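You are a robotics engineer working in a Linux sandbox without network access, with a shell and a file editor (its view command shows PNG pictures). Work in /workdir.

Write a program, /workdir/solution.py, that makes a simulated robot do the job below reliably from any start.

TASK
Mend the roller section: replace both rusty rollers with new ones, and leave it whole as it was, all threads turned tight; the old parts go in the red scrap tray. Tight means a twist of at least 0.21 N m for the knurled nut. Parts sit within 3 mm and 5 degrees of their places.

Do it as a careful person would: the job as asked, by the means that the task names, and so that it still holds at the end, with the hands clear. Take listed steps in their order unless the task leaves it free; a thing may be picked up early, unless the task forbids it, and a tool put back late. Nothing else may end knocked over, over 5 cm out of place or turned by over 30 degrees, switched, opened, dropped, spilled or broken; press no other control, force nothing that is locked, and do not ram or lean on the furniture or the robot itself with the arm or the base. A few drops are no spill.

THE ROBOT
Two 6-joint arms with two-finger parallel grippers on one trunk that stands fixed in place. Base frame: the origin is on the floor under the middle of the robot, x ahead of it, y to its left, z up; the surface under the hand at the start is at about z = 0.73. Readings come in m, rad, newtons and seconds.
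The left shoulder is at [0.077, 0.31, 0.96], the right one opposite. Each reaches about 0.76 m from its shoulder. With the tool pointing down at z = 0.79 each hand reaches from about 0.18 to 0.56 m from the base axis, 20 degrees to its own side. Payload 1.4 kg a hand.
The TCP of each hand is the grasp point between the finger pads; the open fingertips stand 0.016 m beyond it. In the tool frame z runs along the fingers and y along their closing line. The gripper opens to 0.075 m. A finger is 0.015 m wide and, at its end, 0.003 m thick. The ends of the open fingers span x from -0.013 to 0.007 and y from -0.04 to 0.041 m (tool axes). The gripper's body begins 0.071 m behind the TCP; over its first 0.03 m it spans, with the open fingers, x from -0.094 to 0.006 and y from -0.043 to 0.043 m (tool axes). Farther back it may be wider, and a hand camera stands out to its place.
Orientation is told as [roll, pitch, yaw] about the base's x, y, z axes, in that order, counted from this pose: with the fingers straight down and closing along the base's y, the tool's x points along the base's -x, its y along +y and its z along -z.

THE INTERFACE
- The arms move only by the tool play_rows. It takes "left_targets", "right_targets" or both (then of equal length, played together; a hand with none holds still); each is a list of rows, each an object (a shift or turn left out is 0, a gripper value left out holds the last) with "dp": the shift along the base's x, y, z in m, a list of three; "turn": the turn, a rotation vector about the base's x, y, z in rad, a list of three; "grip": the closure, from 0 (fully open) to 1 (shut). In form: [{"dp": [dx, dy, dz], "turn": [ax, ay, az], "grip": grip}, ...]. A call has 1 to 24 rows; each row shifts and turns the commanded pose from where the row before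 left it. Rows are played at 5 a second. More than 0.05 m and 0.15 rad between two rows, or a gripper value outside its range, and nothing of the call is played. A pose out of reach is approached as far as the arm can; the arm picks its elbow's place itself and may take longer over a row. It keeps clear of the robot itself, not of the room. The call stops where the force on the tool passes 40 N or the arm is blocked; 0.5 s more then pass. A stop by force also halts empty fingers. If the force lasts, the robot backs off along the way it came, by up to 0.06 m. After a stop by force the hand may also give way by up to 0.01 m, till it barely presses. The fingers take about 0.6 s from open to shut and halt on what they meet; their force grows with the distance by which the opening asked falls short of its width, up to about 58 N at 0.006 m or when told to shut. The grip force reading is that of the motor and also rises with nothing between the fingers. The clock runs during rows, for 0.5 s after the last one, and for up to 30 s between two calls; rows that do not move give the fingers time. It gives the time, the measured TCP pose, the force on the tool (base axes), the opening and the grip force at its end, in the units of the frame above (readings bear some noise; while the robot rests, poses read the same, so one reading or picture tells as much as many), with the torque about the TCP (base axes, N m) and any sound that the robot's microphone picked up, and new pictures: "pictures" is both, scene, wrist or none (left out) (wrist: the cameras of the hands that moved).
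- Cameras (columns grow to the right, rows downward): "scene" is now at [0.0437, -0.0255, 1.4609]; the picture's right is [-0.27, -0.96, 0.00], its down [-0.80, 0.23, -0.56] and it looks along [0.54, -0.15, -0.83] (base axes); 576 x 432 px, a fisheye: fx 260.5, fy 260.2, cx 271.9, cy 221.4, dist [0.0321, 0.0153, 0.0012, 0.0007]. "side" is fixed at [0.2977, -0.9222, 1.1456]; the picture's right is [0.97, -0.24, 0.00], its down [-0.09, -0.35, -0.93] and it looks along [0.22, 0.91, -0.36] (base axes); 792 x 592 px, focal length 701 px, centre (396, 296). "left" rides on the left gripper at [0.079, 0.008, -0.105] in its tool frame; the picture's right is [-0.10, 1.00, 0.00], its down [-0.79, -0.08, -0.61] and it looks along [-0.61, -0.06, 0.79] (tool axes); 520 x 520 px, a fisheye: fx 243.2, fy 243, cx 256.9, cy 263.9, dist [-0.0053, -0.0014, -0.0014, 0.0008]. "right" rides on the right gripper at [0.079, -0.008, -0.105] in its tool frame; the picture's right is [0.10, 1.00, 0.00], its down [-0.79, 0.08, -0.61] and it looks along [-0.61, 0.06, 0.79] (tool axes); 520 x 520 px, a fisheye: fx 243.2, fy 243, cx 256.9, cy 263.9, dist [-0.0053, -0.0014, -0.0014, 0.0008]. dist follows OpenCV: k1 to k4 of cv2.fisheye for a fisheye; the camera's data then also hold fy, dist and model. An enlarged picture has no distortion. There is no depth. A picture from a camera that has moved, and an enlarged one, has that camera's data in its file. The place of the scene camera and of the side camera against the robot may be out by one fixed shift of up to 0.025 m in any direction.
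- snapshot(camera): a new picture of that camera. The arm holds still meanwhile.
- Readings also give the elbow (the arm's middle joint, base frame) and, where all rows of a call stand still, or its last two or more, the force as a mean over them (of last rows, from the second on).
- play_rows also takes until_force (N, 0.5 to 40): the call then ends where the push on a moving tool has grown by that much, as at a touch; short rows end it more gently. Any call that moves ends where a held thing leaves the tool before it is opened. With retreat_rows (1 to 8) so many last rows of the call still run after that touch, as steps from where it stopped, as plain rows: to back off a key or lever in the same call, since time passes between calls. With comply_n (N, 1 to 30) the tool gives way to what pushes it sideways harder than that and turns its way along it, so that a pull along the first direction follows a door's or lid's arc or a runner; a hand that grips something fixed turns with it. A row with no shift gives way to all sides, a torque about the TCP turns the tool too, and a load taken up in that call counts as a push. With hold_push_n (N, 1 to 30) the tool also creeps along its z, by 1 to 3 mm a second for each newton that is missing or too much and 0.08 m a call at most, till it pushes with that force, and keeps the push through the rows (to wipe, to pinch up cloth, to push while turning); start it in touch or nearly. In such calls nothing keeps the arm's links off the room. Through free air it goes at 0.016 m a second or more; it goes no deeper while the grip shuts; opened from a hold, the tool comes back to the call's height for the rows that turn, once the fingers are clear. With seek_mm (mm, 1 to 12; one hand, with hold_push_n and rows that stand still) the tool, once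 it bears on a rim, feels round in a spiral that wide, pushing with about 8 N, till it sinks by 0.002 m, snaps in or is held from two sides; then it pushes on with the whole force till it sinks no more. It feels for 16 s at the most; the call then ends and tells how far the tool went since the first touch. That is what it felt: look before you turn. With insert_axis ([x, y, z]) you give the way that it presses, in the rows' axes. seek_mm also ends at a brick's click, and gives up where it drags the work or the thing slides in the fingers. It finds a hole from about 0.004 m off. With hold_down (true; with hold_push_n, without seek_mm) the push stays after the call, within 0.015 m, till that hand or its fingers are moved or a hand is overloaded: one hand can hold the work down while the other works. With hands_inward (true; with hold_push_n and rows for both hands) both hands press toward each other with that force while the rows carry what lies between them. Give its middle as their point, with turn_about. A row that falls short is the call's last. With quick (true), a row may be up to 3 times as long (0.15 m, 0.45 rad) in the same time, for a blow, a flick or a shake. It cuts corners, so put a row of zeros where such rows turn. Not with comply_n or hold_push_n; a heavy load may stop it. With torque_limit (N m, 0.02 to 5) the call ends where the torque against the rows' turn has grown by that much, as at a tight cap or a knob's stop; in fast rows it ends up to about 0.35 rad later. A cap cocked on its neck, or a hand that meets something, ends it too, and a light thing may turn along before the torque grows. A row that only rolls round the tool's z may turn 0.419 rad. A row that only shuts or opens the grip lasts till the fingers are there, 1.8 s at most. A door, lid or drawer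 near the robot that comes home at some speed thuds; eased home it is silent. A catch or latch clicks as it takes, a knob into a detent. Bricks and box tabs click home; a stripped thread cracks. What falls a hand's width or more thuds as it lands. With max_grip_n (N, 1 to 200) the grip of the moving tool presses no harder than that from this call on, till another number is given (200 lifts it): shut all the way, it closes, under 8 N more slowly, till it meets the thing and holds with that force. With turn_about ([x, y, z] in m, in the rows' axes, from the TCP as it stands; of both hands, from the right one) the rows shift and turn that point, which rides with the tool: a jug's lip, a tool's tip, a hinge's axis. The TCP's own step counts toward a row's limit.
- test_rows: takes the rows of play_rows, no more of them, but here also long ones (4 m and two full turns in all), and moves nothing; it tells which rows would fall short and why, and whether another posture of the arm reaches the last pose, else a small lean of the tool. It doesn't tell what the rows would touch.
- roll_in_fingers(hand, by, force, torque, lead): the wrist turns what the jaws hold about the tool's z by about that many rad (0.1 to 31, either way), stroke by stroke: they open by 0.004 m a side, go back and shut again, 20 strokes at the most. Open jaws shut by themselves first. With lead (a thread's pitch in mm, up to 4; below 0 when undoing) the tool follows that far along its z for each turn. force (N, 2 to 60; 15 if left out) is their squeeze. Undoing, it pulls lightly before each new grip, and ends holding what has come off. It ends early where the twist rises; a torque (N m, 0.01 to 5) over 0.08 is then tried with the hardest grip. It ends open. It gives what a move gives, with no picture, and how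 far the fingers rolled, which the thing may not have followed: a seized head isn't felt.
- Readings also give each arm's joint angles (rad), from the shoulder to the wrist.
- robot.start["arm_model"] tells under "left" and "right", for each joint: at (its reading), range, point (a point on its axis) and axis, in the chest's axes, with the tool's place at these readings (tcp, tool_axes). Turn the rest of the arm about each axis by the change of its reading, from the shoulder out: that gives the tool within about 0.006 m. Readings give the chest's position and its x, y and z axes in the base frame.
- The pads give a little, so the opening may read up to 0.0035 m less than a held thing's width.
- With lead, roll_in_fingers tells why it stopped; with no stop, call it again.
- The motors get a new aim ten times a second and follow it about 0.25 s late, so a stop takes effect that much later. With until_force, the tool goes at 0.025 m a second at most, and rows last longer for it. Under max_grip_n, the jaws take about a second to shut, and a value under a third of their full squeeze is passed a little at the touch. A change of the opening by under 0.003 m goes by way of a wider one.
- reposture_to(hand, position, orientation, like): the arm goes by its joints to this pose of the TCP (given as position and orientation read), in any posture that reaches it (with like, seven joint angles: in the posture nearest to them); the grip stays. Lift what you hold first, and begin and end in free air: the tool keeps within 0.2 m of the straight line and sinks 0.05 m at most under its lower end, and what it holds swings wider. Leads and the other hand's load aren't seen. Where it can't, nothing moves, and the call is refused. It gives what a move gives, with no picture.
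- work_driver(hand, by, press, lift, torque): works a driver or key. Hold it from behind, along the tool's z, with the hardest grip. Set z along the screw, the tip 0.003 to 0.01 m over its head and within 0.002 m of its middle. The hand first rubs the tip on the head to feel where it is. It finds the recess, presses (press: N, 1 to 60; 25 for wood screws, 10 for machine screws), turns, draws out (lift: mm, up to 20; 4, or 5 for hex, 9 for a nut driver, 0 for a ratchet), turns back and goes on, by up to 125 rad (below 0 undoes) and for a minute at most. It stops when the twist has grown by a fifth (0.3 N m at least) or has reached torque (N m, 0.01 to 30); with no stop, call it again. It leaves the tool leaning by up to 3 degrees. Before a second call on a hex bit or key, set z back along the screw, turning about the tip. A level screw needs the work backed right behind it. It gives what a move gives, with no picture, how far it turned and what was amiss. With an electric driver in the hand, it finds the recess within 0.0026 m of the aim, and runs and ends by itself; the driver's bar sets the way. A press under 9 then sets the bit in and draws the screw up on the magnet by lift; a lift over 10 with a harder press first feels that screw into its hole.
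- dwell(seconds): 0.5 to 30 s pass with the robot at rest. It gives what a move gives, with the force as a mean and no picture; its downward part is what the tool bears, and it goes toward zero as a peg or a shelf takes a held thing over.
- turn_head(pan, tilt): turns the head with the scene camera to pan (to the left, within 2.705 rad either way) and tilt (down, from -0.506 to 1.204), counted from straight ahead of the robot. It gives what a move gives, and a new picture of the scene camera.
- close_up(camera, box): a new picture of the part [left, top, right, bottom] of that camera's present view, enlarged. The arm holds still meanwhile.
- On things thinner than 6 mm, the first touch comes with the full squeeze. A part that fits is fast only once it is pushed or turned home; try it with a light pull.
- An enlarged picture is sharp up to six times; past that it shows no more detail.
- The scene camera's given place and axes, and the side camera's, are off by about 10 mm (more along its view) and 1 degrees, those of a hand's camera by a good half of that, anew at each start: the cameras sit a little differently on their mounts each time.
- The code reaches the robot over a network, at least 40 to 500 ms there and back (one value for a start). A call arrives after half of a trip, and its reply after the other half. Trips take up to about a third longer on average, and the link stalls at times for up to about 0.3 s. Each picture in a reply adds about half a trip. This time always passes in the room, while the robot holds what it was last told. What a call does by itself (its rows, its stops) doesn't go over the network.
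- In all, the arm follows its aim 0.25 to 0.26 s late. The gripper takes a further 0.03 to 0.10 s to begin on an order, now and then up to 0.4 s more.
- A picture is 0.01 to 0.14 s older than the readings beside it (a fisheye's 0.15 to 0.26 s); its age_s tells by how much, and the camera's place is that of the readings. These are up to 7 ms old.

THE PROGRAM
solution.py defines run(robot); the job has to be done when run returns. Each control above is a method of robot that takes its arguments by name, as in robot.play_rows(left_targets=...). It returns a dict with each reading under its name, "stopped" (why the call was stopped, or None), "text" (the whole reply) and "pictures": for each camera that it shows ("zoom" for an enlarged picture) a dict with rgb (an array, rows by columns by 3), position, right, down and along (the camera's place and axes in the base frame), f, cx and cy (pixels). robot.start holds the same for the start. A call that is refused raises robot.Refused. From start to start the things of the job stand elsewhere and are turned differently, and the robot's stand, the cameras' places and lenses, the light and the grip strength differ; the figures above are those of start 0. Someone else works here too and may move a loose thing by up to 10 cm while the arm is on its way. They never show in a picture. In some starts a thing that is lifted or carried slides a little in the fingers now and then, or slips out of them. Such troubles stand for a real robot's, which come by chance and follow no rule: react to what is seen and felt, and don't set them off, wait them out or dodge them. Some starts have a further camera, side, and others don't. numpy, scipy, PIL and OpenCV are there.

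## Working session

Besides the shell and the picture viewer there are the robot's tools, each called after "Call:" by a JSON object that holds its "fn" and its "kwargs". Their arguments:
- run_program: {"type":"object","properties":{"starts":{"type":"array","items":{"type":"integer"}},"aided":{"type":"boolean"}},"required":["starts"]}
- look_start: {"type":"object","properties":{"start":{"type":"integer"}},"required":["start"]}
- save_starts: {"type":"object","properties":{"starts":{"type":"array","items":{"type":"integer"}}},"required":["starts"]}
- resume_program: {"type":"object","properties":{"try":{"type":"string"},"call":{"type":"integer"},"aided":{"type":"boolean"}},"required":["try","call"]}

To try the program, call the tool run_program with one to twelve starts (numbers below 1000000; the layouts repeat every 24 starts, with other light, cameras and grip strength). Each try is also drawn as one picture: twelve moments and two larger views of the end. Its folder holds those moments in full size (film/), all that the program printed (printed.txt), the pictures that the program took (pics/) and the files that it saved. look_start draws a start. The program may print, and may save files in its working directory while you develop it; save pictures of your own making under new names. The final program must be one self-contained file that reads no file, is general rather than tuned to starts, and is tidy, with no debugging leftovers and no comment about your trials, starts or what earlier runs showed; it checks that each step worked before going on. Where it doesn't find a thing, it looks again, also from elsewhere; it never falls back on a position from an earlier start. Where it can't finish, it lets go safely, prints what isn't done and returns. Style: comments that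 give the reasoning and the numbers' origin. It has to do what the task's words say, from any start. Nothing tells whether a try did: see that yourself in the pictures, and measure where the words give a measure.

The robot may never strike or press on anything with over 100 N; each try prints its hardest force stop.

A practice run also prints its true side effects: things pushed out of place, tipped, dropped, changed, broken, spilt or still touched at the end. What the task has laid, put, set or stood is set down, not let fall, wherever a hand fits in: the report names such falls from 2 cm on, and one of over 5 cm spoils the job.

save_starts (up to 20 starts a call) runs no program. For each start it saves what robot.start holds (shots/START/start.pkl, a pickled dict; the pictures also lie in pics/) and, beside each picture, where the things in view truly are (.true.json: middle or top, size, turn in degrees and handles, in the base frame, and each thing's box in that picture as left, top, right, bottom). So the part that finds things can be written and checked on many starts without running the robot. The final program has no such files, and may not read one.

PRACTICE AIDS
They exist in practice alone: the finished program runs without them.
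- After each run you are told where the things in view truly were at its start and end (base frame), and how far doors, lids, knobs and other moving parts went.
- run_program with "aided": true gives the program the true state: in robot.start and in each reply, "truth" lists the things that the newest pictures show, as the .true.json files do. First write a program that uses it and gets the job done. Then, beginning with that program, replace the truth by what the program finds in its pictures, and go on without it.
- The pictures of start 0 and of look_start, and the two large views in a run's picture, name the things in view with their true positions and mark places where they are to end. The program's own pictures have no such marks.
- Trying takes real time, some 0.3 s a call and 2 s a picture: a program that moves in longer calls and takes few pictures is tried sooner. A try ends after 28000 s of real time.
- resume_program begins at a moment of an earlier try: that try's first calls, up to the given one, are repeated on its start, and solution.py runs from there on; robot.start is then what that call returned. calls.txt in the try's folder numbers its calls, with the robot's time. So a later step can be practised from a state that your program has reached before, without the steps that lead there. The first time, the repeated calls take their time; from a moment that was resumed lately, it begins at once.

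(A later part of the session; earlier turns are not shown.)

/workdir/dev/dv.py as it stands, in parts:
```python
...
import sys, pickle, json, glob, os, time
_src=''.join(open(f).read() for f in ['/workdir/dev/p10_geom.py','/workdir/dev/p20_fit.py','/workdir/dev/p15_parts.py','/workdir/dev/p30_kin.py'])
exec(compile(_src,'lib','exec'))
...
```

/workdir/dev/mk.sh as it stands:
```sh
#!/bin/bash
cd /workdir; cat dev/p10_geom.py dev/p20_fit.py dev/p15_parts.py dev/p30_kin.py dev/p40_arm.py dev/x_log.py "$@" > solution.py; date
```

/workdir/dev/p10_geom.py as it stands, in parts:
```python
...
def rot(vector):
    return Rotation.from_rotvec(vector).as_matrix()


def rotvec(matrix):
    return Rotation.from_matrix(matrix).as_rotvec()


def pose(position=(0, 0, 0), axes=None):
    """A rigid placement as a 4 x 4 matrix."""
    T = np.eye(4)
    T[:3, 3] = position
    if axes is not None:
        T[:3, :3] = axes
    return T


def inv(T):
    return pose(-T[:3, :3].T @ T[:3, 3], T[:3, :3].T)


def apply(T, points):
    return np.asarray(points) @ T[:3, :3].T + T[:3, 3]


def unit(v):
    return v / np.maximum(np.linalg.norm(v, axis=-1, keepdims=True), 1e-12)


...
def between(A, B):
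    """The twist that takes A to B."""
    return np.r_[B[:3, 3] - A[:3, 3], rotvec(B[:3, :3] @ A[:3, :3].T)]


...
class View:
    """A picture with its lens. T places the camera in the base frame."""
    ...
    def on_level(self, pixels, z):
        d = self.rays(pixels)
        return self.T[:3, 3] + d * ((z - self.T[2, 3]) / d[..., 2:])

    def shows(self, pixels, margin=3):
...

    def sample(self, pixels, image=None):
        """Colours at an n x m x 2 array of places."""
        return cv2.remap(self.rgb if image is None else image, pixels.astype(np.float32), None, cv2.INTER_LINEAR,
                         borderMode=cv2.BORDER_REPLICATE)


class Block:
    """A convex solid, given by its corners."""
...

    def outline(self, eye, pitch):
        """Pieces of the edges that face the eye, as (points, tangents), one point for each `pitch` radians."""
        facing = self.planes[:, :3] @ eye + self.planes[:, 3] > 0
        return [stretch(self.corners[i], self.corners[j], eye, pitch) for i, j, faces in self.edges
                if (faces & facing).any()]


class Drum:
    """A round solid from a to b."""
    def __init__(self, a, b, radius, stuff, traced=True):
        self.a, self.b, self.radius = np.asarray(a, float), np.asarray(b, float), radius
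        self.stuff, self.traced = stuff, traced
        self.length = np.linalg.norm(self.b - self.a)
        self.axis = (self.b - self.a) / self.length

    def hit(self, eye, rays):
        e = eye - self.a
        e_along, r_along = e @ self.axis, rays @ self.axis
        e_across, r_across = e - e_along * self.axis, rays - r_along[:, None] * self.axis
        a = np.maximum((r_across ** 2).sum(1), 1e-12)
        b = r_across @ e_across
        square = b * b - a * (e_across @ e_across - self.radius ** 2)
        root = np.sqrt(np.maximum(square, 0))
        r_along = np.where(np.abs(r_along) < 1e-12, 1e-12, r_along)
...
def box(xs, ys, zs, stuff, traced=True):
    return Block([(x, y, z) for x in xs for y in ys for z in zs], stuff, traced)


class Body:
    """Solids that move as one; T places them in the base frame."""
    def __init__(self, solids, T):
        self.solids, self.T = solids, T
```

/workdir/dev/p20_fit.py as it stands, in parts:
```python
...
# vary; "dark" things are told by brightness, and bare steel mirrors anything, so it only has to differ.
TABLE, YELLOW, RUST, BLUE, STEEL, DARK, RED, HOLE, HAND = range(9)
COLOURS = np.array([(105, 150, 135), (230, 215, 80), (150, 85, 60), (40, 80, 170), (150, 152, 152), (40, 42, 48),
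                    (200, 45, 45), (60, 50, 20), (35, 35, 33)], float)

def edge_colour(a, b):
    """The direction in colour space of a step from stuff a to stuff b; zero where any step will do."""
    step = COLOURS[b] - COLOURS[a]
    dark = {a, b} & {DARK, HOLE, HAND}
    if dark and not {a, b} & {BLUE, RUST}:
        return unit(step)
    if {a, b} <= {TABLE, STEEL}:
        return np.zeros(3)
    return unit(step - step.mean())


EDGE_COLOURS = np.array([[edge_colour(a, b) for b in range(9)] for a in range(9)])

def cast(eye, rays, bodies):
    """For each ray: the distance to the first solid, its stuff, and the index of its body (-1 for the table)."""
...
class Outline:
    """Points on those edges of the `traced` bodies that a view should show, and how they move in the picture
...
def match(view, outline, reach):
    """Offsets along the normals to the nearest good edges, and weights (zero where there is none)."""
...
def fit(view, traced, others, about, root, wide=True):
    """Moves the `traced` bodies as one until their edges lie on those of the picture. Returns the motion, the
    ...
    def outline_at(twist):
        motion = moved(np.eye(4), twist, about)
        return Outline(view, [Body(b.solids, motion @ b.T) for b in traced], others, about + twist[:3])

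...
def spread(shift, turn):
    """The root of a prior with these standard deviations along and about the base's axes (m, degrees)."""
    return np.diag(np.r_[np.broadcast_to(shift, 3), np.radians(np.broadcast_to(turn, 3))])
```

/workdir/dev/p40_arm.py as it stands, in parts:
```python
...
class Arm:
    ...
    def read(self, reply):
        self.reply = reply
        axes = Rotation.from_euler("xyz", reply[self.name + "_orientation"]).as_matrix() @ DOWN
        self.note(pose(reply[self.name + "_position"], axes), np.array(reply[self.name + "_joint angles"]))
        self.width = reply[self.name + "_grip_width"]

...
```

```bash
cd /workdir; mkdir -p old; cp dev/p*.py old/; mkdir -p src; python3 - <<'E'
s=open('dev/p10_geom.py').read()
s=s.replace('''def pose(position=(0, 0, 0), axes=None):
    """A rigid placement as a 4 x 4 matrix."""
    T = np.eye(4)
    T[:3, 3] = position
    if axes is not None:
        T[:3, :3] = axes
    return T
''','''def pose(position=(0, 0, 0), axes=None):
    """A rigid placement as a 4 x 4 matrix."""
    T = np.eye(4)
    T[:3, 3] = position
    if axes is not None:
        T[:3, :3] = axes
    return T


def turned(vector):
    return pose(axes=rot(vector))
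''')
s=s.replace('''    def outline(self, eye, pitch):
        """Pieces of the edges''','''    def distance(self, points):
        """Never more than the true distance, and below zero inside."""
        return (points @ self.planes[:, :3].T + self.planes[:, 3]).max(1)

    def outline(self, eye, pitch):
        """Pieces of the edges''')
s=s.replace('''        self.axis = (self.b - self.a) / self.length
''','''        self.axis = (self.b - self.a) / self.length
        self.corners = np.array([end + side * radius * np.sqrt(1 - self.axis ** 2)
                                 for end in (self.a, self.b) for side in (-1, 1)])

    def distance(self, points):
        along = (points - self.a) @ self.axis
        across = np.linalg.norm(points - self.a - along[:, None] * self.axis, axis=1) - self.radius
        beyond = np.abs(along - self.length / 2) - self.length / 2
        return np.where((across > 0) & (beyond > 0), np.hypot(across, beyond), np.maximum(across, beyond))
''')
s=s.replace('''        self.solids, self.T = solids, T
''','''        self.solids, self.T = solids, T
        corners = np.vstack([solid.corners for solid in solids])
        self.low, self.high = corners.min(0), corners.max(0)

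    def at(self, T):
        return Body(self.solids, T)


def clearance(poses, balls, bodies, horizon=0.03):
    """For each pose, the least gap between the balls (x, y, z, radius) that it carries and the bodies."""
    points = (np.einsum("nij,bj->nbi", poses[:, :3, :3], balls[:, :3]) + poses[:, None, :3, 3]).reshape(-1, 3)
    radii = np.tile(balls[:, 3], len(poses))
    gaps = np.full(len(points), horizon)
    for body in bodies:
        local = apply(inv(body.T), points)
        near = np.flatnonzero(np.maximum(body.low - local, local - body.high).max(1) < radii + horizon)
        for solid in body.solids if len(near) else ():
            gaps[near] = np.minimum(gaps[near], solid.distance(local[near]) - radii[near])
    return gaps.reshape(len(poses), len(balls)).min(1)
''')
s=s.replace('''    def sample(self, pixels''','''    def sample(self, pixels''')
open('src/p10_geom.py','w').write(s)
E
cat > src/p15_parts.py <<'E'


# Sizes in m, measured in enlarged pictures of the hand cameras. The section's own axes are u along the rollers
# and away from the robot, v along the bars and z up from the table. A bar or roller lies along its own x.
TABLE_Z = 0.73
RAIL_U = 0.093
RAIL_TOP = 0.05
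SLOT_V = (-0.105, -0.035, 0.035, 0.105)
AXLE_Z = 0.044
PIN_V = 0.145
PIN_TOP = 0.06
STUD_TOP = 0.08
BAR_HEIGHT = 0.018
KNOB_Z = 0.014


def frame_solids():
    """The rails' tops shine, while their upright faces mirror the table and show no edge against it."""
    solids = [box((-0.085, 0.085), (side * 0.12, side * 0.16), (0, 0.006), STEEL) for side in (-1, 1)]
    cuts = [-0.16] + [v + side * 0.007 for v in SLOT_V for side in (-1, 1)] + [0.16]
    for u in (-RAIL_U, RAIL_U):
        us = u - 0.008, u + 0.008
        solids.append(box(us, (-0.16, 0.16), (0, RAIL_TOP - 0.0003), MIRROR, False))
        solids += [box(us, vs, (RAIL_TOP - 0.0003, RAIL_TOP), STEEL) for vs in zip(cuts[::2], cuts[1::2])]
        solids.append(Drum((u, 0, RAIL_TOP), (u, 0, STUD_TOP), 0.004, MIRROR, False))
        solids += [Drum((u, v, RAIL_TOP), (u, v, PIN_TOP), 0.003, MIRROR, False) for v in (-PIN_V, PIN_V)]
    return solids


def bar_solids():
    top = BAR_HEIGHT / 2
    return [box((-0.16, 0.16), (-0.008, 0.008), (-top, top), YELLOW)] + [
        Drum((x, 0, top - 0.001), (x, 0, top + 0.0001), 0.0033, HOLE) for x in (-PIN_V, PIN_V)]


def nut_solids():
    """The nut's origin is the middle of its knob; a brass collar lies under that."""
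    return [Drum(-0.007 * Z, 0.007 * Z, 0.015, DARK), Drum(-KNOB_Z * Z, -0.007 * Z, 0.0075, MIRROR, False)]


def roller_solids(rusty):
    return [Drum(-0.079 * X, 0.079 * X, 0.02, RUST if rusty else STEEL),
            Drum(-0.083 * X, 0.083 * X, 0.0195, DARK if rusty else BLUE), Drum(-0.1 * X, 0.1 * X, 0.004, STEEL)]


def tray_solids():
    walls = [box((side * 0.119, side * 0.125), (-0.08, 0.08), (0, 0.045), RED) for side in (-1, 1)]
    walls += [box((-0.125, 0.125), (side * 0.074, side * 0.08), (0, 0.045), RED) for side in (-1, 1)]
    return walls + [box((-0.125, 0.125), (-0.08, 0.08), (0, 0.003), RED, False)]


def cradle_solids():
    return [box((-0.07, 0.07), (-0.075, 0.075), (0, 0.02), DARK)]


def leaflet_solids():
    """An A3 sheet on a stand that leans back by 27 degrees; its origin is the middle of its front edge."""
    return [Block([(x, y, z) for x, z in ((0, 0), (0.135, 0.265), (0.19, 0)) for y in (-0.21, 0.21)], MIRROR, False)]


# A finger is a wedge with these cross sections in the tool frame: z, its two bounds in x, and its thickness.
FINGER = np.array([(0.016, -0.008, 0.0047, 0.0031), (-0.0135, -0.0293, 0.0063, 0.0071),
                   (-0.05, -0.0525, 0.0073, 0.0211)])
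FULL_OPENING = 0.075
ROOM = Body([box((-1, 2), (-2, 2), (TABLE_Z - 0.1, TABLE_Z), TABLE, False),
             box((-0.1, 0.16), (-0.45, 0.45), (0.8, 0.895), DARK, False)], np.eye(4))


def hand_solids(width):
    solids = [box((-0.096, 0.008), (-0.045 - width / 4, 0.045 + width / 4), (-0.2, -0.0502), HAND, False)]
    for side in (-1, 1):
        for pair in zip(FINGER, FINGER[1:]):
            solids.append(Block([(x, side * (width / 2 + y), z) for z, x0, x1, thick in pair
                                 for x in (x0, x1) for y in (0.0004, thick)], HAND))
    return solids


def hand_balls(width):
    """Balls that fill the fingers, the gripper's body, the wrist and the camera on its stalk."""
    balls = []
    for z in (0.0145, 0.009, 0.002, -0.006, -0.015, -0.026, -0.038, -0.05):
        x0, x1, thick = (np.interp(-z, -FINGER[:, 0], FINGER[:, k]) for k in (1, 2, 3))
        r = thick / 2
        balls += [(x, side * (width / 2 + r), z, r) for side in (-1, 1) for x in np.linspace(x0 + r, x1 - r, 3)]
    balls += [(x, y, -0.086, 0.017) for x in np.linspace(-0.079, -0.009, 3) for y in np.linspace(-0.036, 0.036, 3)]
    balls += [(-0.044, 0, z, 0.045) for z in (-0.12, -0.17, -0.23)]
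    balls += [(0.083, 0, -0.111, 0.021), (0.055, 0, -0.118, 0.012), (0.025, 0, -0.122, 0.012)]
    return np.array(balls)
E
cat > src/p30_kin.py <<'E'


DOWN = np.diag([-1.0, 1.0, -1.0])


def tool_axes(yaw, lean=0.0):
    """The tool pointing down, leant so that its tip is ahead of the wrist, then turned about the vertical."""
    return rot(Z * yaw) @ rot(-Y * lean) @ DOWN


class Chain:
    """The joints of one arm, from robot.start["arm_model"]: one about the vertical, three that pitch in the
    arm's plane, and two that cross in the wrist."""

    def __init__(self, model, chest):
        self.used = [i for i, (low, high) in enumerate(model["range"]) if high > low]
        self.at, self.range, points, axes = (np.array(model[k], float)[self.used]
                                             for k in ("at", "range", "point", "axis"))
        self.points, self.axes = apply(chest, points), unit(axes) @ chest[:3, :3].T
        self.cross = np.array([np.cross(np.eye(3), a) for a in self.axes])
        self.tool = chest @ pose(model["tcp"], Rotation.from_matrix(np.transpose(model["tool_axes"])).as_matrix())
        self.upright, J, points = self.forward(np.zeros(6))
        self.upright_axes = J[3:].T
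        wrist = points[4] + J[3:, 4] * ((points[5] - points[4]) @ J[3:, 4])
        self.wrist = apply(inv(self.upright), wrist)
        # In the arm's plane a point is a complex number, up + 1j * out, so that pitching multiplies it.
        self.base = points[0]
        self.links = np.diff([(p - self.base) @ (1j, 0, 1) for p in (self.base, *points[1:4], wrist)])
        self.straight = np.angle(self.links[1] / self.links[2])

    def forward(self, q):
        """The tool's pose, its twist for each joint, and a point on each joint's axis."""
        angle = (q - self.at)[:, None, None]
        turns = np.eye(3) + np.sin(angle) * self.cross + (1 - np.cos(angle)) * (self.cross @ self.cross)
        R, t = np.eye(3), np.zeros(3)
        points, axes = np.empty((6, 3)), np.empty((6, 3))
        for i in range(6):
            points[i], axes[i] = R @ self.points[i] + t, R @ self.axes[i]
            R = R @ turns[i]
            t = points[i] - R @ self.points[i]
        T = pose(t, R) @ self.tool
        return T, np.vstack([np.cross(axes, T[:3, 3] - points).T, axes.T]), points

    def backward(self, poses):
        """The angles, with the elbow up, for many poses; one that is too far gives a straight elbow."""
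        wrist = poses[:, :3, :3] @ self.wrist + poses[:, :3, 3] - self.base
        swing = np.arctan2(wrist[:, 1], wrist[:, 0])
        R = rot(-swing[:, None] * Z) @ poses[:, :3, :3]
        pitch = np.arctan2(R[:, 0, 2], R[:, 2, 2]) % (2 * np.pi)
        q5 = np.arccos(np.clip(R[:, :, 2] @ self.upright[:3, 2], -1, 1))
        rest = rot(-q5[:, None] * self.upright_axes[4]) @ rot(-pitch[:, None] * Y) @ R @ self.upright[:3, :3].T
        start, upper, lower, last = self.links
        span = wrist[:, 2] + 1j * np.hypot(wrist[:, 0], wrist[:, 1]) - start - last * np.exp(1j * pitch)
        cos = (np.abs(span) ** 2 - abs(upper) ** 2 - abs(lower) ** 2) / (2 * abs(upper) * abs(lower))
        q3 = self.straight + np.arccos(np.clip(cos, -1, 1))
        q2 = np.angle(span / (upper + lower * np.exp(1j * q3)))
        return np.column_stack([swing * self.upright_axes[0, 2], q2, q3, pitch - q2 - q3, q5,
                                rotvec(rest) @ self.upright_axes[5]])

    def room(self, q):
        """How far (rad) each joint is from its nearer end; the elbow's end is where it is nearly straight."""
        low = np.where(np.arange(6) == 2, self.straight + 0.2, self.range[:, 0])
        return np.minimum(q - low, self.range[:, 1] - q)
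E
python3 - <<'E'
s=open('/workdir/dev/p20_fit.py').read()
s=s.replace('''TABLE, YELLOW, RUST, BLUE, STEEL, DARK, RED, HOLE, HAND = range(9)''','''TABLE, YELLOW, RUST, BLUE, STEEL, DARK, RED, HOLE, HAND, MIRROR = range(10)''')
s=s.replace('''(35, 35, 33)], float)''','''(35, 35, 33), (115, 140, 130)], float)''')
s=s.replace("{a, b} <= {TABLE, STEEL}","{a, b} <= {TABLE, STEEL, MIRROR}").replace("range(9)] for a in range(9)","range(10)] for a in range(10)")
s=s.replace("[Body(b.solids, motion @ b.T) for b in traced]","[b.at(motion @ b.T) for b in traced]")
open('/workdir/src/p20_fit.py','w').write(s)
E
cat > dev/dw.py <<'E'
# development helpers (not part of the solution)
import sys, pickle, json, glob, os, time
for _f in ['p10_geom','p20_fit','p15_parts','p25_find','p30_kin','p40_arm','p50_plan','p60_job']:
    _f='/workdir/src/%s.py'%_f
    if os.path.exists(_f): exec(compile(open(_f).read(),_f,'exec'))
np.set_printoptions(precision=2,suppress=True,linewidth=170)
def load(path):
    d=json.load(open(path+'.json')); d['rgb']=cv2.imread(path+'.png')[:,:,::-1]; return d
def overlay(view,traced,others=(),scale=2,crop=None):
    im=cv2.resize(view.rgb[:,:,::-1].astype(np.uint8),None,fx=scale,fy=scale,interpolation=cv2.INTER_CUBIC)
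    o=Outline(view,traced,others,np.zeros(3))
    if len(o):
      f,w=match(view,o,2)
      for p,ff,ww in zip(o.pixels,f,w):
        q=(p+0.5)*scale-0.5
        cv2.circle(im,(int(q[0]*16),int(q[1]*16)),14,(0,255,0) if ww>0.25 and abs(ff)<1 else (255,0,255),-1,cv2.LINE_AA,4)
    if crop: im=im[crop[1]*scale:crop[3]*scale,crop[0]*scale:crop[2]*scale]
    return im
def mm(t): return np.r_[t[:3]*1e3,np.degrees(t[3:])]
def grid(ims,n):
    h=max(i.shape[0] for i in ims); w=max(i.shape[1] for i in ims)
    ims=[cv2.copyMakeBorder(i,0,h-i.shape[0],0,w-i.shape[1],0) for i in ims]
    while len(ims)%n: ims.append(np.zeros_like(ims[0]))
    return np.vstack([np.hstack(ims[i:i+n]) for i in range(0,len(ims),n)])
def oldlog(run): return pickle.load(open(f'/workdir/runs/{run}/log.pkl','rb'))
def getview(e,c=None):
    p=dict(e['pics'][c] if c else list(e['pics'].values())[0]); p['rgb']=cv2.imdecode(p['rgb'],1); return View(p)
def gettool(r,h): return pose(r[h+'_position'],Rotation.from_euler('xyz',r[h+'_orientation']).as_matrix()@DOWN)
def whole(F):
    B=[Body(frame_solids(),F)]
    for u in (-RAIL_U,RAIL_U):
        B+= [Body(bar_solids(),F@pose((u,0,0.059),rot(Z*np.pi/2))),Body(nut_solids(),F@pose((u,0,0.082)))]
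    for i,v in enumerate(SLOT_V): B.append(Body(roller_solids(i%2==1),F@pose((0,v,AXLE_Z))))
    return B
def bgr(v): return v.rgb[:,:,::-1].astype(np.uint8).copy()
def truth_of(k):
    tt={}
    for f in glob.glob(f'/workdir/shots/{k%24}/pics/*.true.json'):
        d=json.load(open(f))
        for t in d if isinstance(d,list) else d['things']: tt[t['name'],tuple(t.get('centre',t.get('top',())))]=t
    return list(tt.values())
def true_world(tt):
    g=lambda n:[t for t in tt if t['name']==n]
    b=g('guide bar'); c=np.mean([t['centre'] for t in b],0); F=pose((c[0],c[1],0.73),rot(Z*np.radians(b[0]['yaw']+90)))
    P=lambda t,z=None:pose((*t.get('centre',t.get('top'))[:2],t['centre'][2] if z is None else z),rot(Z*np.radians(t['yaw']+90)))
    w=dict(F=F,spares=[P(t) for t in g('steel roller') if t['centre'][2]<0.77],tray=P(g('red scrap tray')[0],0.73),cradle=P(g('roller cradle')[0],0.73))
    w['leaflet']=P(g('leaflet')[0],0.73)@pose((-0.0965,0,0)) if g('leaflet') else None
    return w
E
cat > tmp/a.py <<'E'
exec(open('dev/dw.py').read())
s=pickle.load(open('shots/0/start.pkl','rb'))
rng=np.random.default_rng(0)
for n in ('left','right'):
    c=Chain(s['arm_model'][n],pose(s['chest position'],np.transpose(s['chest axes'])))
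    Q=np.array([0,0.5,1.3,0.8,1.57,0])+rng.uniform(-1,1,(200,6))*[1,0.4,0.8,0.6,0.8,2]
    Ts=np.array([c.forward(q)[0] for q in Q]); t=time.time(); B=c.backward(Ts); print(time.time()-t,np.abs(B-Q).max(0)*1e3,c.straight,c.links,c.wrist*1e3)
    t=time.time(); c.backward(Ts[:1]); print(time.time()-t)
D=oldlog('008_start1'); L=D['log']
F=true_world(D['start']['truth'])['F']; W=whole(F)
ims=[]
for e in L:
    if e['name']=='snapshot' and e['args']['camera']=='right' and e['tag'] in('a','b','stud','v1','v2','v3','bar'):
        v=getview(e); Wk=W if e['n']<60 else W[:2]+W[3:] if e['n']<90 else W[:1]+W[3:]
        mount=inv(gettool(e['r'],'right'))@v.T
        H=lambda:Body(hand_solids(e['r']['right_grip_width']),v.T@inv(mount))
        for s in ((0.012,3),(0.003,0.7),(0.002,0.4)):
            mo,share,_=fit(v,Wk,[H()],v.T[:3,3],spread(*s)); v.T=inv(mo)@v.T
        tcp=(v.T@inv(mount))[:3,3]
        out=[]
        for tr in (Wk[:1],Wk[:1]+[Wk[-4],Wk[-2]]):
            mo,sh,_=fit(v,tr,[H()]+[b for b in Wk if b not in tr],tcp,spread(0.002,0.5)); out+=[round(sh,2),mm(between(pose(tcp),mo@pose(tcp)))]
        print(e['n'],e['tag'],round(share,2),*out)
        if e['n']>=100: ims.append(overlay(v,Wk,[H()],scale=2,crop=(0,40,520,340)))
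cv2.imwrite('tmp/g1.png',grid(ims[:3],2))
E
python3 tmp/a.py
```

```text
0.0009865760803222656 [0.14 0.4  0.91 0.57 0.12 0.17] 0.24024620698998267 [0.04+0.02j 0.26-0.j   0.24-0.06j 0.07+0.j  ] [ -44.02    0.04 -166.28]
0.00020742416381835938
0.0005290508270263672 [0.12 0.85 1.64 0.96 0.15 0.18] 0.24048975250871157 [0.04+0.02j 0.26+0.j   0.25-0.06j 0.07-0.j  ] [ -43.98   -0.06 -166.28]
0.00021719932556152344
5 a 0.73 0.86 [-0.33 -0.05 -0.29 -0.11  0.13  0.15] 0.8 [ 0.26  0.04  0.39 -0.    0.15  0.03]
7 b 0.85 0.91 [ 0.04 -0.27 -0.07  0.   -0.05  0.03] 0.8 [ 0.82  0.04 -0.15 -0.1  -0.06  0.08]
76 stud 0.84 0.94 [-0.36  0.36  0.32 -0.02 -0.1   0.02] 0.82 [ 0.44 -0.19  0.12  0.14 -0.05 -0.06]
79 bar 0.72 0.82 [-0.04 -0.16 -0.38 -0.04  0.04  0.03] 0.67 [ 0.33  0.07 -0.06 -0.05  0.01  0.05]
100 v1 0.79 0.87 [ 0.15  0.03 -0.23  0.02 -0.13  0.02] 0.82 [-0.07  0.01  0.05  0.03 -0.09  0.03]
104 v2 0.76 0.87 [-0.06 -0.03  0.22 -0.09 -0.02 -0.01] 0.78 [-0.02  0.05  0.01 -0.05 -0.02 -0.  ]
108 v3 0.61 0.7 [-0.13  0.11 -0.12 -0.04 -0.04  0.12] 0.65 [-0.04 -1.2   0.01 -0.44 -0.02  0.09]
```

View /workdir/tmp/g1.png

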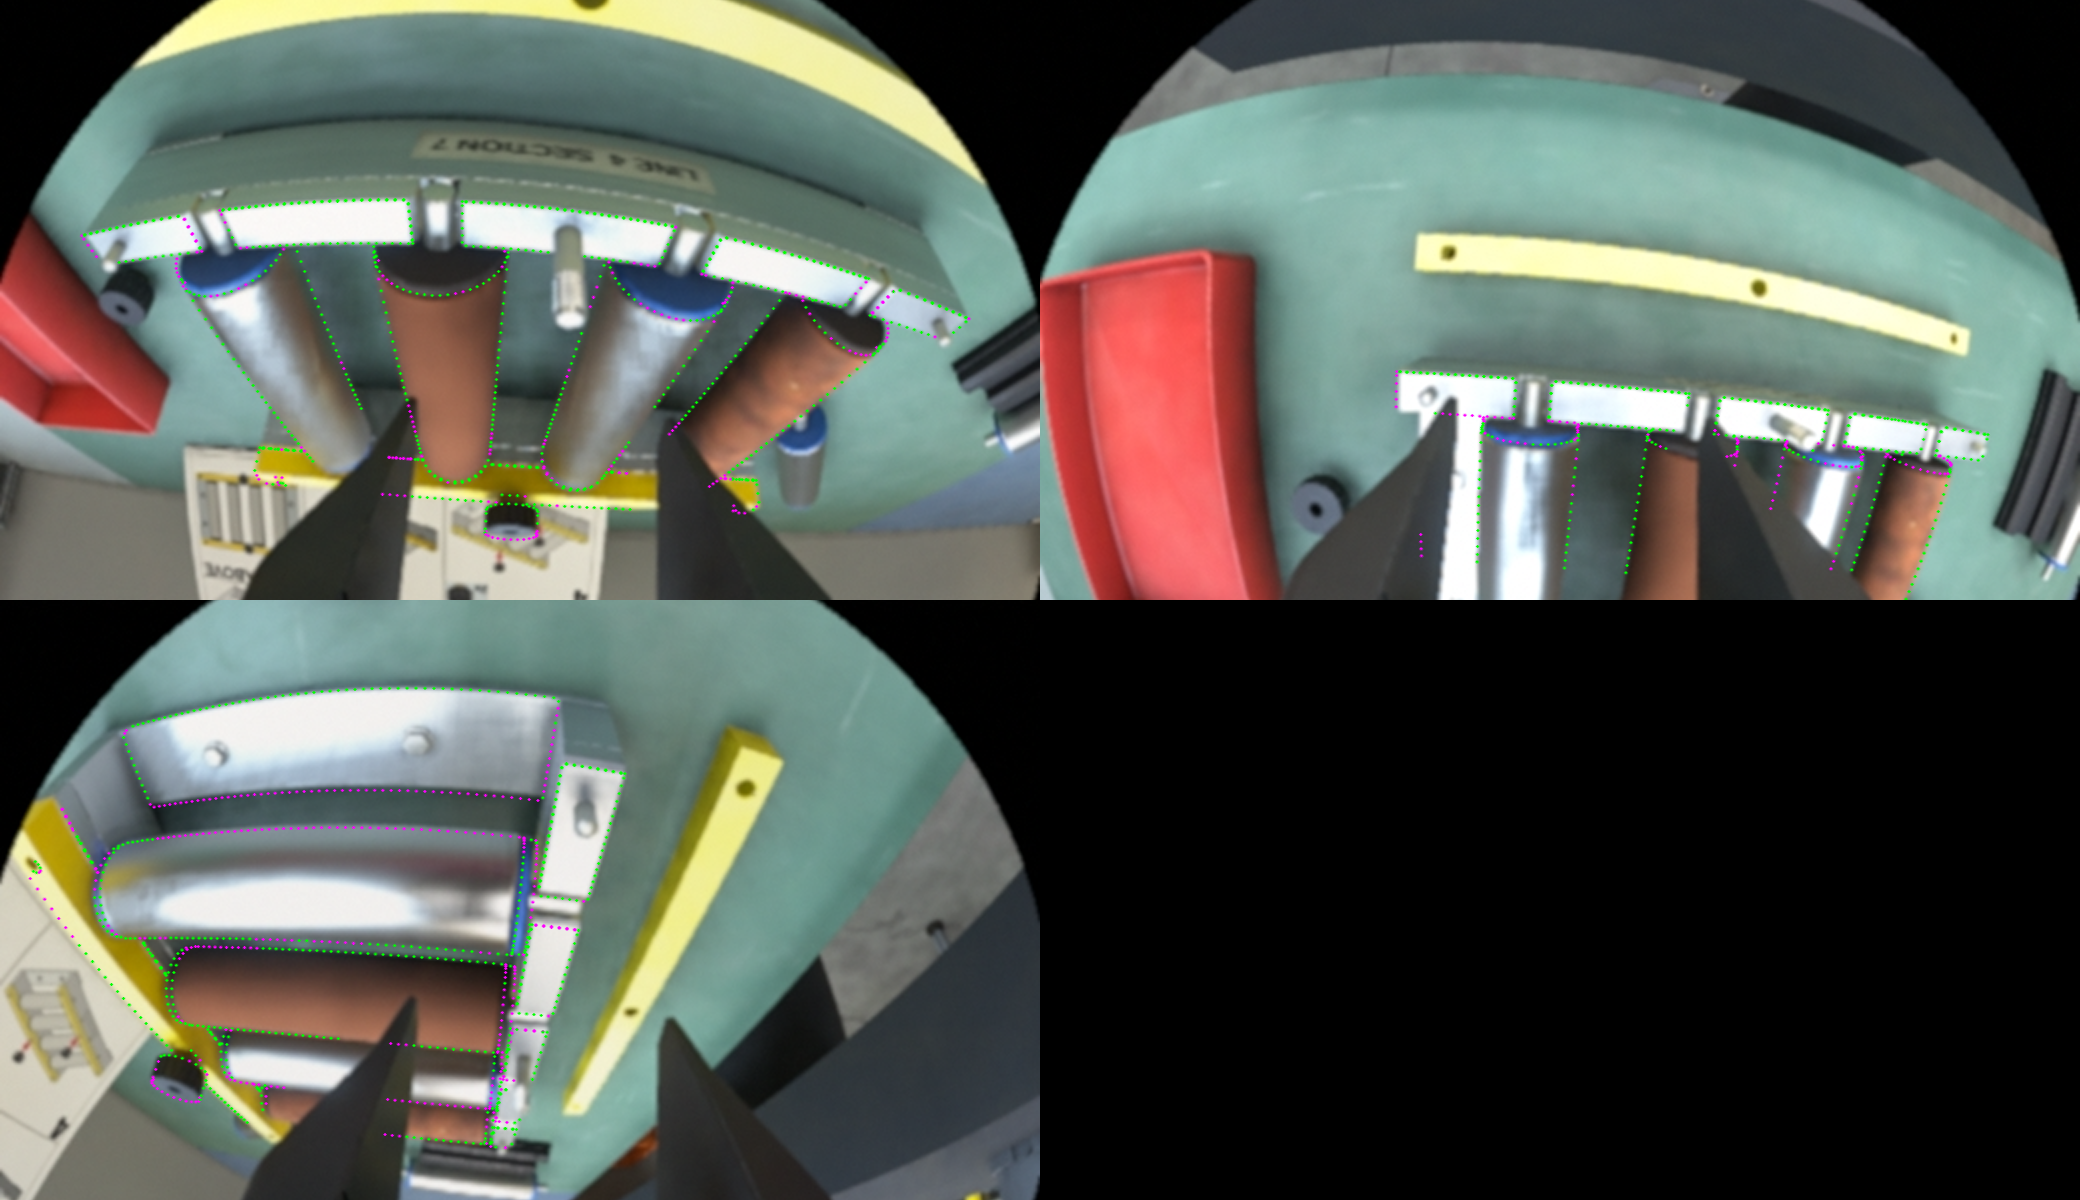

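```bash
cd /workdir; cat > tmp/a.py <<'E'
exec(open('dev/dw.py').read())
def build(F,n,p):
    s=[box((-0.085,0.085),(side*p['pin'],side*p['pout']),(0,p['pt']),STEEL) for side in (-1,1)]
    cuts=[-p['L']]+[v+side*p['sw'] for v in SLOT_V for side in (-1,1)]+[p['L']]
    for u in (-RAIL_U,RAIL_U):
        us=u-0.008,u+0.008
        s.append(box(us,(-p['L'],p['L']),(0,0.0497),MIRROR,False))
        s+=[box(us,vs,(0.0497,0.05),STEEL) for vs in zip(cuts[::2],cuts[1::2])]
        s.append(Drum((u,0,0.05),(u,0,0.08),0.004,MIRROR,False))
    B=[Body(s,F)]
    for u in (-RAIL_U,RAIL_U):
        B+=[Body(bar_solids(),F@pose((u,0,0.059),rot(Z*np.pi/2))),Body(nut_solids(),F@pose((u,0,0.082)))]
    for i,v in enumerate(SLOT_V):
        r=i%2==1
        B.append(Body([Drum(-p['rl']*X,p['rl']*X,p['rr'],RUST if r else STEEL),Drum(-p['cl']*X,p['cl']*X,p['cr'],DARK if r else BLUE),Drum(-0.1*X,0.1*X,0.004,STEEL)],F@pose((0,v,AXLE_Z))))
    return B if n<60 else B[:2]+B[3:] if n<90 else B[:1]+B[3:]
p0=dict(pin=0.12,pout=0.16,pt=0.006,L=0.16,sw=0.007,rl=0.079,cl=0.083,cr=0.0195,rr=0.02)
V=[]
for run in ('008_start1','008_start17'):
  D=oldlog(run); F=true_world(D['start']['truth'])['F']
  for e in D['log']:
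    if e['name']=='snapshot' and e['args']['camera']=='right' and e['tag'] in('a','b','stud','v1','v2','v3','bar'):
        n={'a':1,'b':1,'stud':70,'bar':70}.get(e['tag'],100)
        v=getview(e); mount=inv(gettool(e['r'],'right'))@v.T; Wk=build(F,n,p0)
        H=lambda:Body(hand_solids(e['r']['right_grip_width']),v.T@inv(mount))
        for s in ((0.012,3),(0.003,0.7),(0.002,0.4)):
            mo,share,_=fit(v,Wk,[H()],v.T[:3,3],spread(*s)); v.T=inv(mo)@v.T
        V.append((v,F,n,H()))
def score(p):
    tot=[]
    for v,F,n,H in V:
        Wk=build(F,n,p); mo,sh,_=fit(v,Wk,[H],v.T[:3,3],spread(0.002,0.4),wide=False)
        o=Outline(v,[b.at(mo@b.T) for b in Wk],[H],np.zeros(3)); f,w=match(v,o,2); tot.append(np.mean(w*np.exp(-f**2/2/0.5**2)))
    return np.mean(tot)
best=score(p0); print(best)
for k,st in (('pt',0.002),('pin',0.0015),('sw',0.0005),('rl',0.0007),('cl',0.0007),('cr',0.0005),('L',0.0007),('rr',0.0003)):
    for sgn in (1,-1):
        while True:
            p=dict(p0); p[k]+=sgn*st; s=score(p)
            if s<=best: break
            best,p0=s,p
    print(k,round(p0[k],4),round(best,4),flush=True)
E
time python3 tmp/a.py
```

```text
0.5453564107058265
pt 0.004 0.55
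pin 0.1215 0.5516
sw 0.007 0.5516
rl 0.079 0.5516
cl 0.0823 0.5523
cr 0.0195 0.5523
L 0.16 0.5523
rr 0.02 0.5523
real	1m12.743s
user	1m12.532s
sys	0m1.040s
```

```bash
cd /workdir; cat > tmp/b.py <<'E'
exec(open('dev/dw.py').read())
names='TABLE YELLOW RUST BLUE STEEL DARK RED HOLE HAND MIRROR'.split()
acc={}
def stats(v,bodies,F,kind):
    h,w=v.rgb.shape[:2]; px=np.stack(np.meshgrid(np.arange(0,w,2),np.arange(0,h,2)),-1).astype(float)
    rays=v.rays(px.reshape(-1,2)); d,st,ow=cast(v.T[:3,3],rays,bodies)
    g=apply(inv(F),v.on_level(px.reshape(-1,2),0.73))
    st[(ow<0)&~((np.abs(g[:,0]+0.05)<0.14)&(np.abs(g[:,1])<0.42)&(rays[:,2]<0))]=-1
    st[~v.shows(px.reshape(-1,2),8)]=-1
    st=st.reshape(px.shape[:2]); im=np.log(v.rgb[::2,::2]+8)
    ref=np.median(im[st==0],0); acc.setdefault((kind,'ref'),[]).append(np.exp(ref)[None]-8)
    im=im-ref; f=np.stack([im[...,0]-im[...,1],im[...,2]-im[...,1],im.mean(-1)],-1)
    for k in range(7):
        m=cv2.erode((st==k).astype(np.uint8),np.ones((2,2) if k==3 else (3,3)))>0
        acc.setdefault((kind,names[k]),[]).append(f[m][::max(1,m.sum()//500)])
for run in sorted(glob.glob('runs/009_*')):
    D=oldlog(run[5:]); w=true_world(truth_of(int(run.split('start')[1]))); F=w['F']
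    B=whole(F)+[Body(roller_solids(False),T) for T in w['spares']]+[Body(tray_solids(),w['tray']),Body(cradle_solids(),w['cradle'])]
    vs=[getview(e) for e in D['log'] if e['pics']]
    v=vs[0]; T0=v.T.copy()
    for s in ((0.02,1.2),(0.004,0.4)):
        mo,share,_=fit(v,B,[],v.T[:3,3],spread(*s)); v.T=inv(mo)@v.T
    print(run,round(share,2),mm(between(T0,v.T)), 'at frame',(apply(v.T@inv(T0),F[:3,3])-F[:3,3])*1e3)
    for z in vs[1:3]: z.T=v.T@inv(T0)@z.T; stats(z,B,F,'scene')
for run in ('008_start1','008_start17'):
  D=oldlog(run); w=true_world(truth_of(int(run.split('start')[1]))); F=w['F']; W=whole(F)
  for e in D['log']:
    if e['name']=='snapshot' and e['args']['camera']=='right' and e['tag'] in('a','b','stud','bar','v2'):
        v=getview(e); mount=inv(gettool(e['r'],'right'))@v.T; Wk=W if e['tag'] in 'ab' else W[:2]+W[3:] if e['tag']!='v2' else W[:1]+W[3:]
        H=lambda:Body(hand_solids(e['r']['right_grip_width']),v.T@inv(mount))
        for s in ((0.012,3),(0.003,0.7)):
            mo,share,_=fit(v,Wk,[H()],v.T[:3,3],spread(*s)); v.T=inv(mo)@v.T
        stats(v,Wk+[H(),Body(tray_solids(),w['tray'])],F,'hand')
for k,a in acc.items():
    a=np.vstack(a); print(k,len(a),*np.percentile(a,[5,25,50,75,95],axis=0).T)
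E
time python3 tmp/b.py
```

```text
runs/009_start10 0.77 [ -2.54   3.19 -14.25  -0.13   0.65  -0.56] at frame [ -7.04  -2.4  -19.64]
runs/009_start13 0.81 [  7.77  16.64 -27.55   0.24   0.34   0.74] at frame [  4.06  24.8  -30.08]
runs/009_start14 0.73 [-2.5  -5.74 -7.74  0.26 -0.19  0.86] at frame [ 1.38  2.86 -6.98]
runs/009_start16 0.74 [ -8.6  -14.53 -17.54  -1.33   1.05   0.1 ] at frame [-21.94 -30.83 -24.34]
runs/009_start18 0.75 [ -4.68 -16.49 -12.32  -1.07   0.31  -0.41] at frame [ -9.06 -33.33 -13.69]
runs/009_start19 0.7 [-8.7  -6.68 -8.14  1.48  0.45 -0.25] at frame [-15.08  10.79 -14.51]
runs/009_start20 0.77 [ 10.59  -7.74 -18.36  -0.14   0.37   0.43] at frame [  7.02  -6.53 -20.55]
runs/009_start21 0.77 [ -0.33 -11.34 -16.67  -0.51   0.13  -0.17] at frame [ -1.28 -19.22 -19.86]
runs/009_start4 0.79 [  6.18  -9.28 -26.87   0.2    0.14  -0.22] at frame [  3.78  -8.58 -28.65]
runs/009_start5 0.81 [  2.34 -16.57  -7.    -0.33  -0.05   0.5 ] at frame [  4.72 -16.85  -5.44]
runs/009_start6 0.71 [ -4.28  -4.13 -17.64   0.68   0.38  -0.34] at frame [ -9.74   2.13 -21.43]
runs/009_start7 0.67 [ 14.89   9.31 -19.5   -0.79   0.79   0.17] at frame [  4.92   0.23 -23.55]
('scene', 'ref') 24 [nan nan nan nan nan] [nan nan nan nan nan] [nan nan nan nan nan]
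('scene', 'TABLE') 11384 [-0.03 -0.01  0.    0.01  0.03] [-0.02 -0.01  0.    0.01  0.03] [-0.54 -0.17  0.01  0.07  0.12]
('scene', 'YELLOW') 13315 [0.23 0.24 0.27 0.32 0.41] [-2.55 -0.92 -0.41 -0.21 -0.05] [-0.86 -0.08  0.34  0.42  0.51]
('scene', 'RUST') 10878 [0.58 0.63 0.65 0.66 0.68] [-0.25 -0.23 -0.21 -0.19 -0.14] [-0.63 -0.36 -0.27 -0.21 -0.15]
('scene', 'BLUE') 1437 [-0.43 -0.32 -0.24 -0.12  0.08] [0.11 0.33 0.41 0.48 0.56] [-1.11 -0.91 -0.75 -0.43  0.12]
('scene', 'STEEL') 12730 [0.13 0.19 0.23 0.26 0.32] [-0.09 -0.01  0.02  0.05  0.1 ] [-0.67 -0.3   0.27  0.48  0.62]
('scene', 'DARK') 6669 [0.04 0.12 0.14 0.16 0.21] [-0.    0.13  0.15  0.17  0.2 ] [-1.48 -0.69 -0.44 -0.3  -0.07]
('scene', 'RED') 7178 [0.67 0.92 1.04 1.25 1.57] [-0.15 -0.05  0.04  0.07  0.1 ] [-0.94 -0.72 -0.22 -0.04  0.04]
('hand', 'ref') 10 [ 92.35 102.75 113.5  119.   124.3 ] [120.25 127.   144.5  151.25 161.55] [113.25 120.25 136.5  142.75 151.55]
('hand', 'TABLE') 5165 [-0.05 -0.02  0.01  0.03  0.17] [-0.04 -0.01  0.01  0.02  0.08] [-0.61 -0.21  0.01  0.12  0.26]
('hand', 'YELLOW') 4606 [0.2  0.22 0.26 0.35 0.4 ] [-2.98 -1.5  -0.48 -0.21 -0.03] [-0.78 -0.26  0.42  0.53  0.61]
('hand', 'RUST') 6322 [0.5  0.59 0.62 0.65 0.68] [-0.24 -0.19 -0.17 -0.13 -0.07] [-1.03 -0.5  -0.24 -0.11  0.03]
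('hand', 'BLUE') 559 [-0.24 -0.12  0.    0.13  0.23] [-0.6   0.07  0.32  0.45  0.58] [-0.74 -0.46 -0.3  -0.11  0.17]
('hand', 'STEEL') 5924 [0.14 0.19 0.22 0.26 0.36] [-0.16  0.02  0.06  0.09  0.14] [-0.6  -0.21  0.29  0.54  0.65]
('hand', 'DARK') 2003 [0.08 0.16 0.18 0.22 0.31] [-0.26  0.04  0.13  0.18  0.22] [-1.42 -0.95 -0.74 -0.61 -0.07]
('hand', 'RED') 3983 [0.98 1.12 1.21 1.29 1.53] [-0.18 -0.06  0.01  0.05  0.09] [-0.88 -0.61 -0.44 -0.18  0.02]
numpy/_core/fromnumeric.py:3860: RuntimeWarning: Mean of empty slice.
  return _methods._mean(a, axis=axis, dtype=dtype,
numpy/_core/_methods.py:136: RuntimeWarning: invalid value encountered in divide
  ret = um.true_divide(

real	0m28.592s
user	0m43.767s
sys	0m0.795s
```

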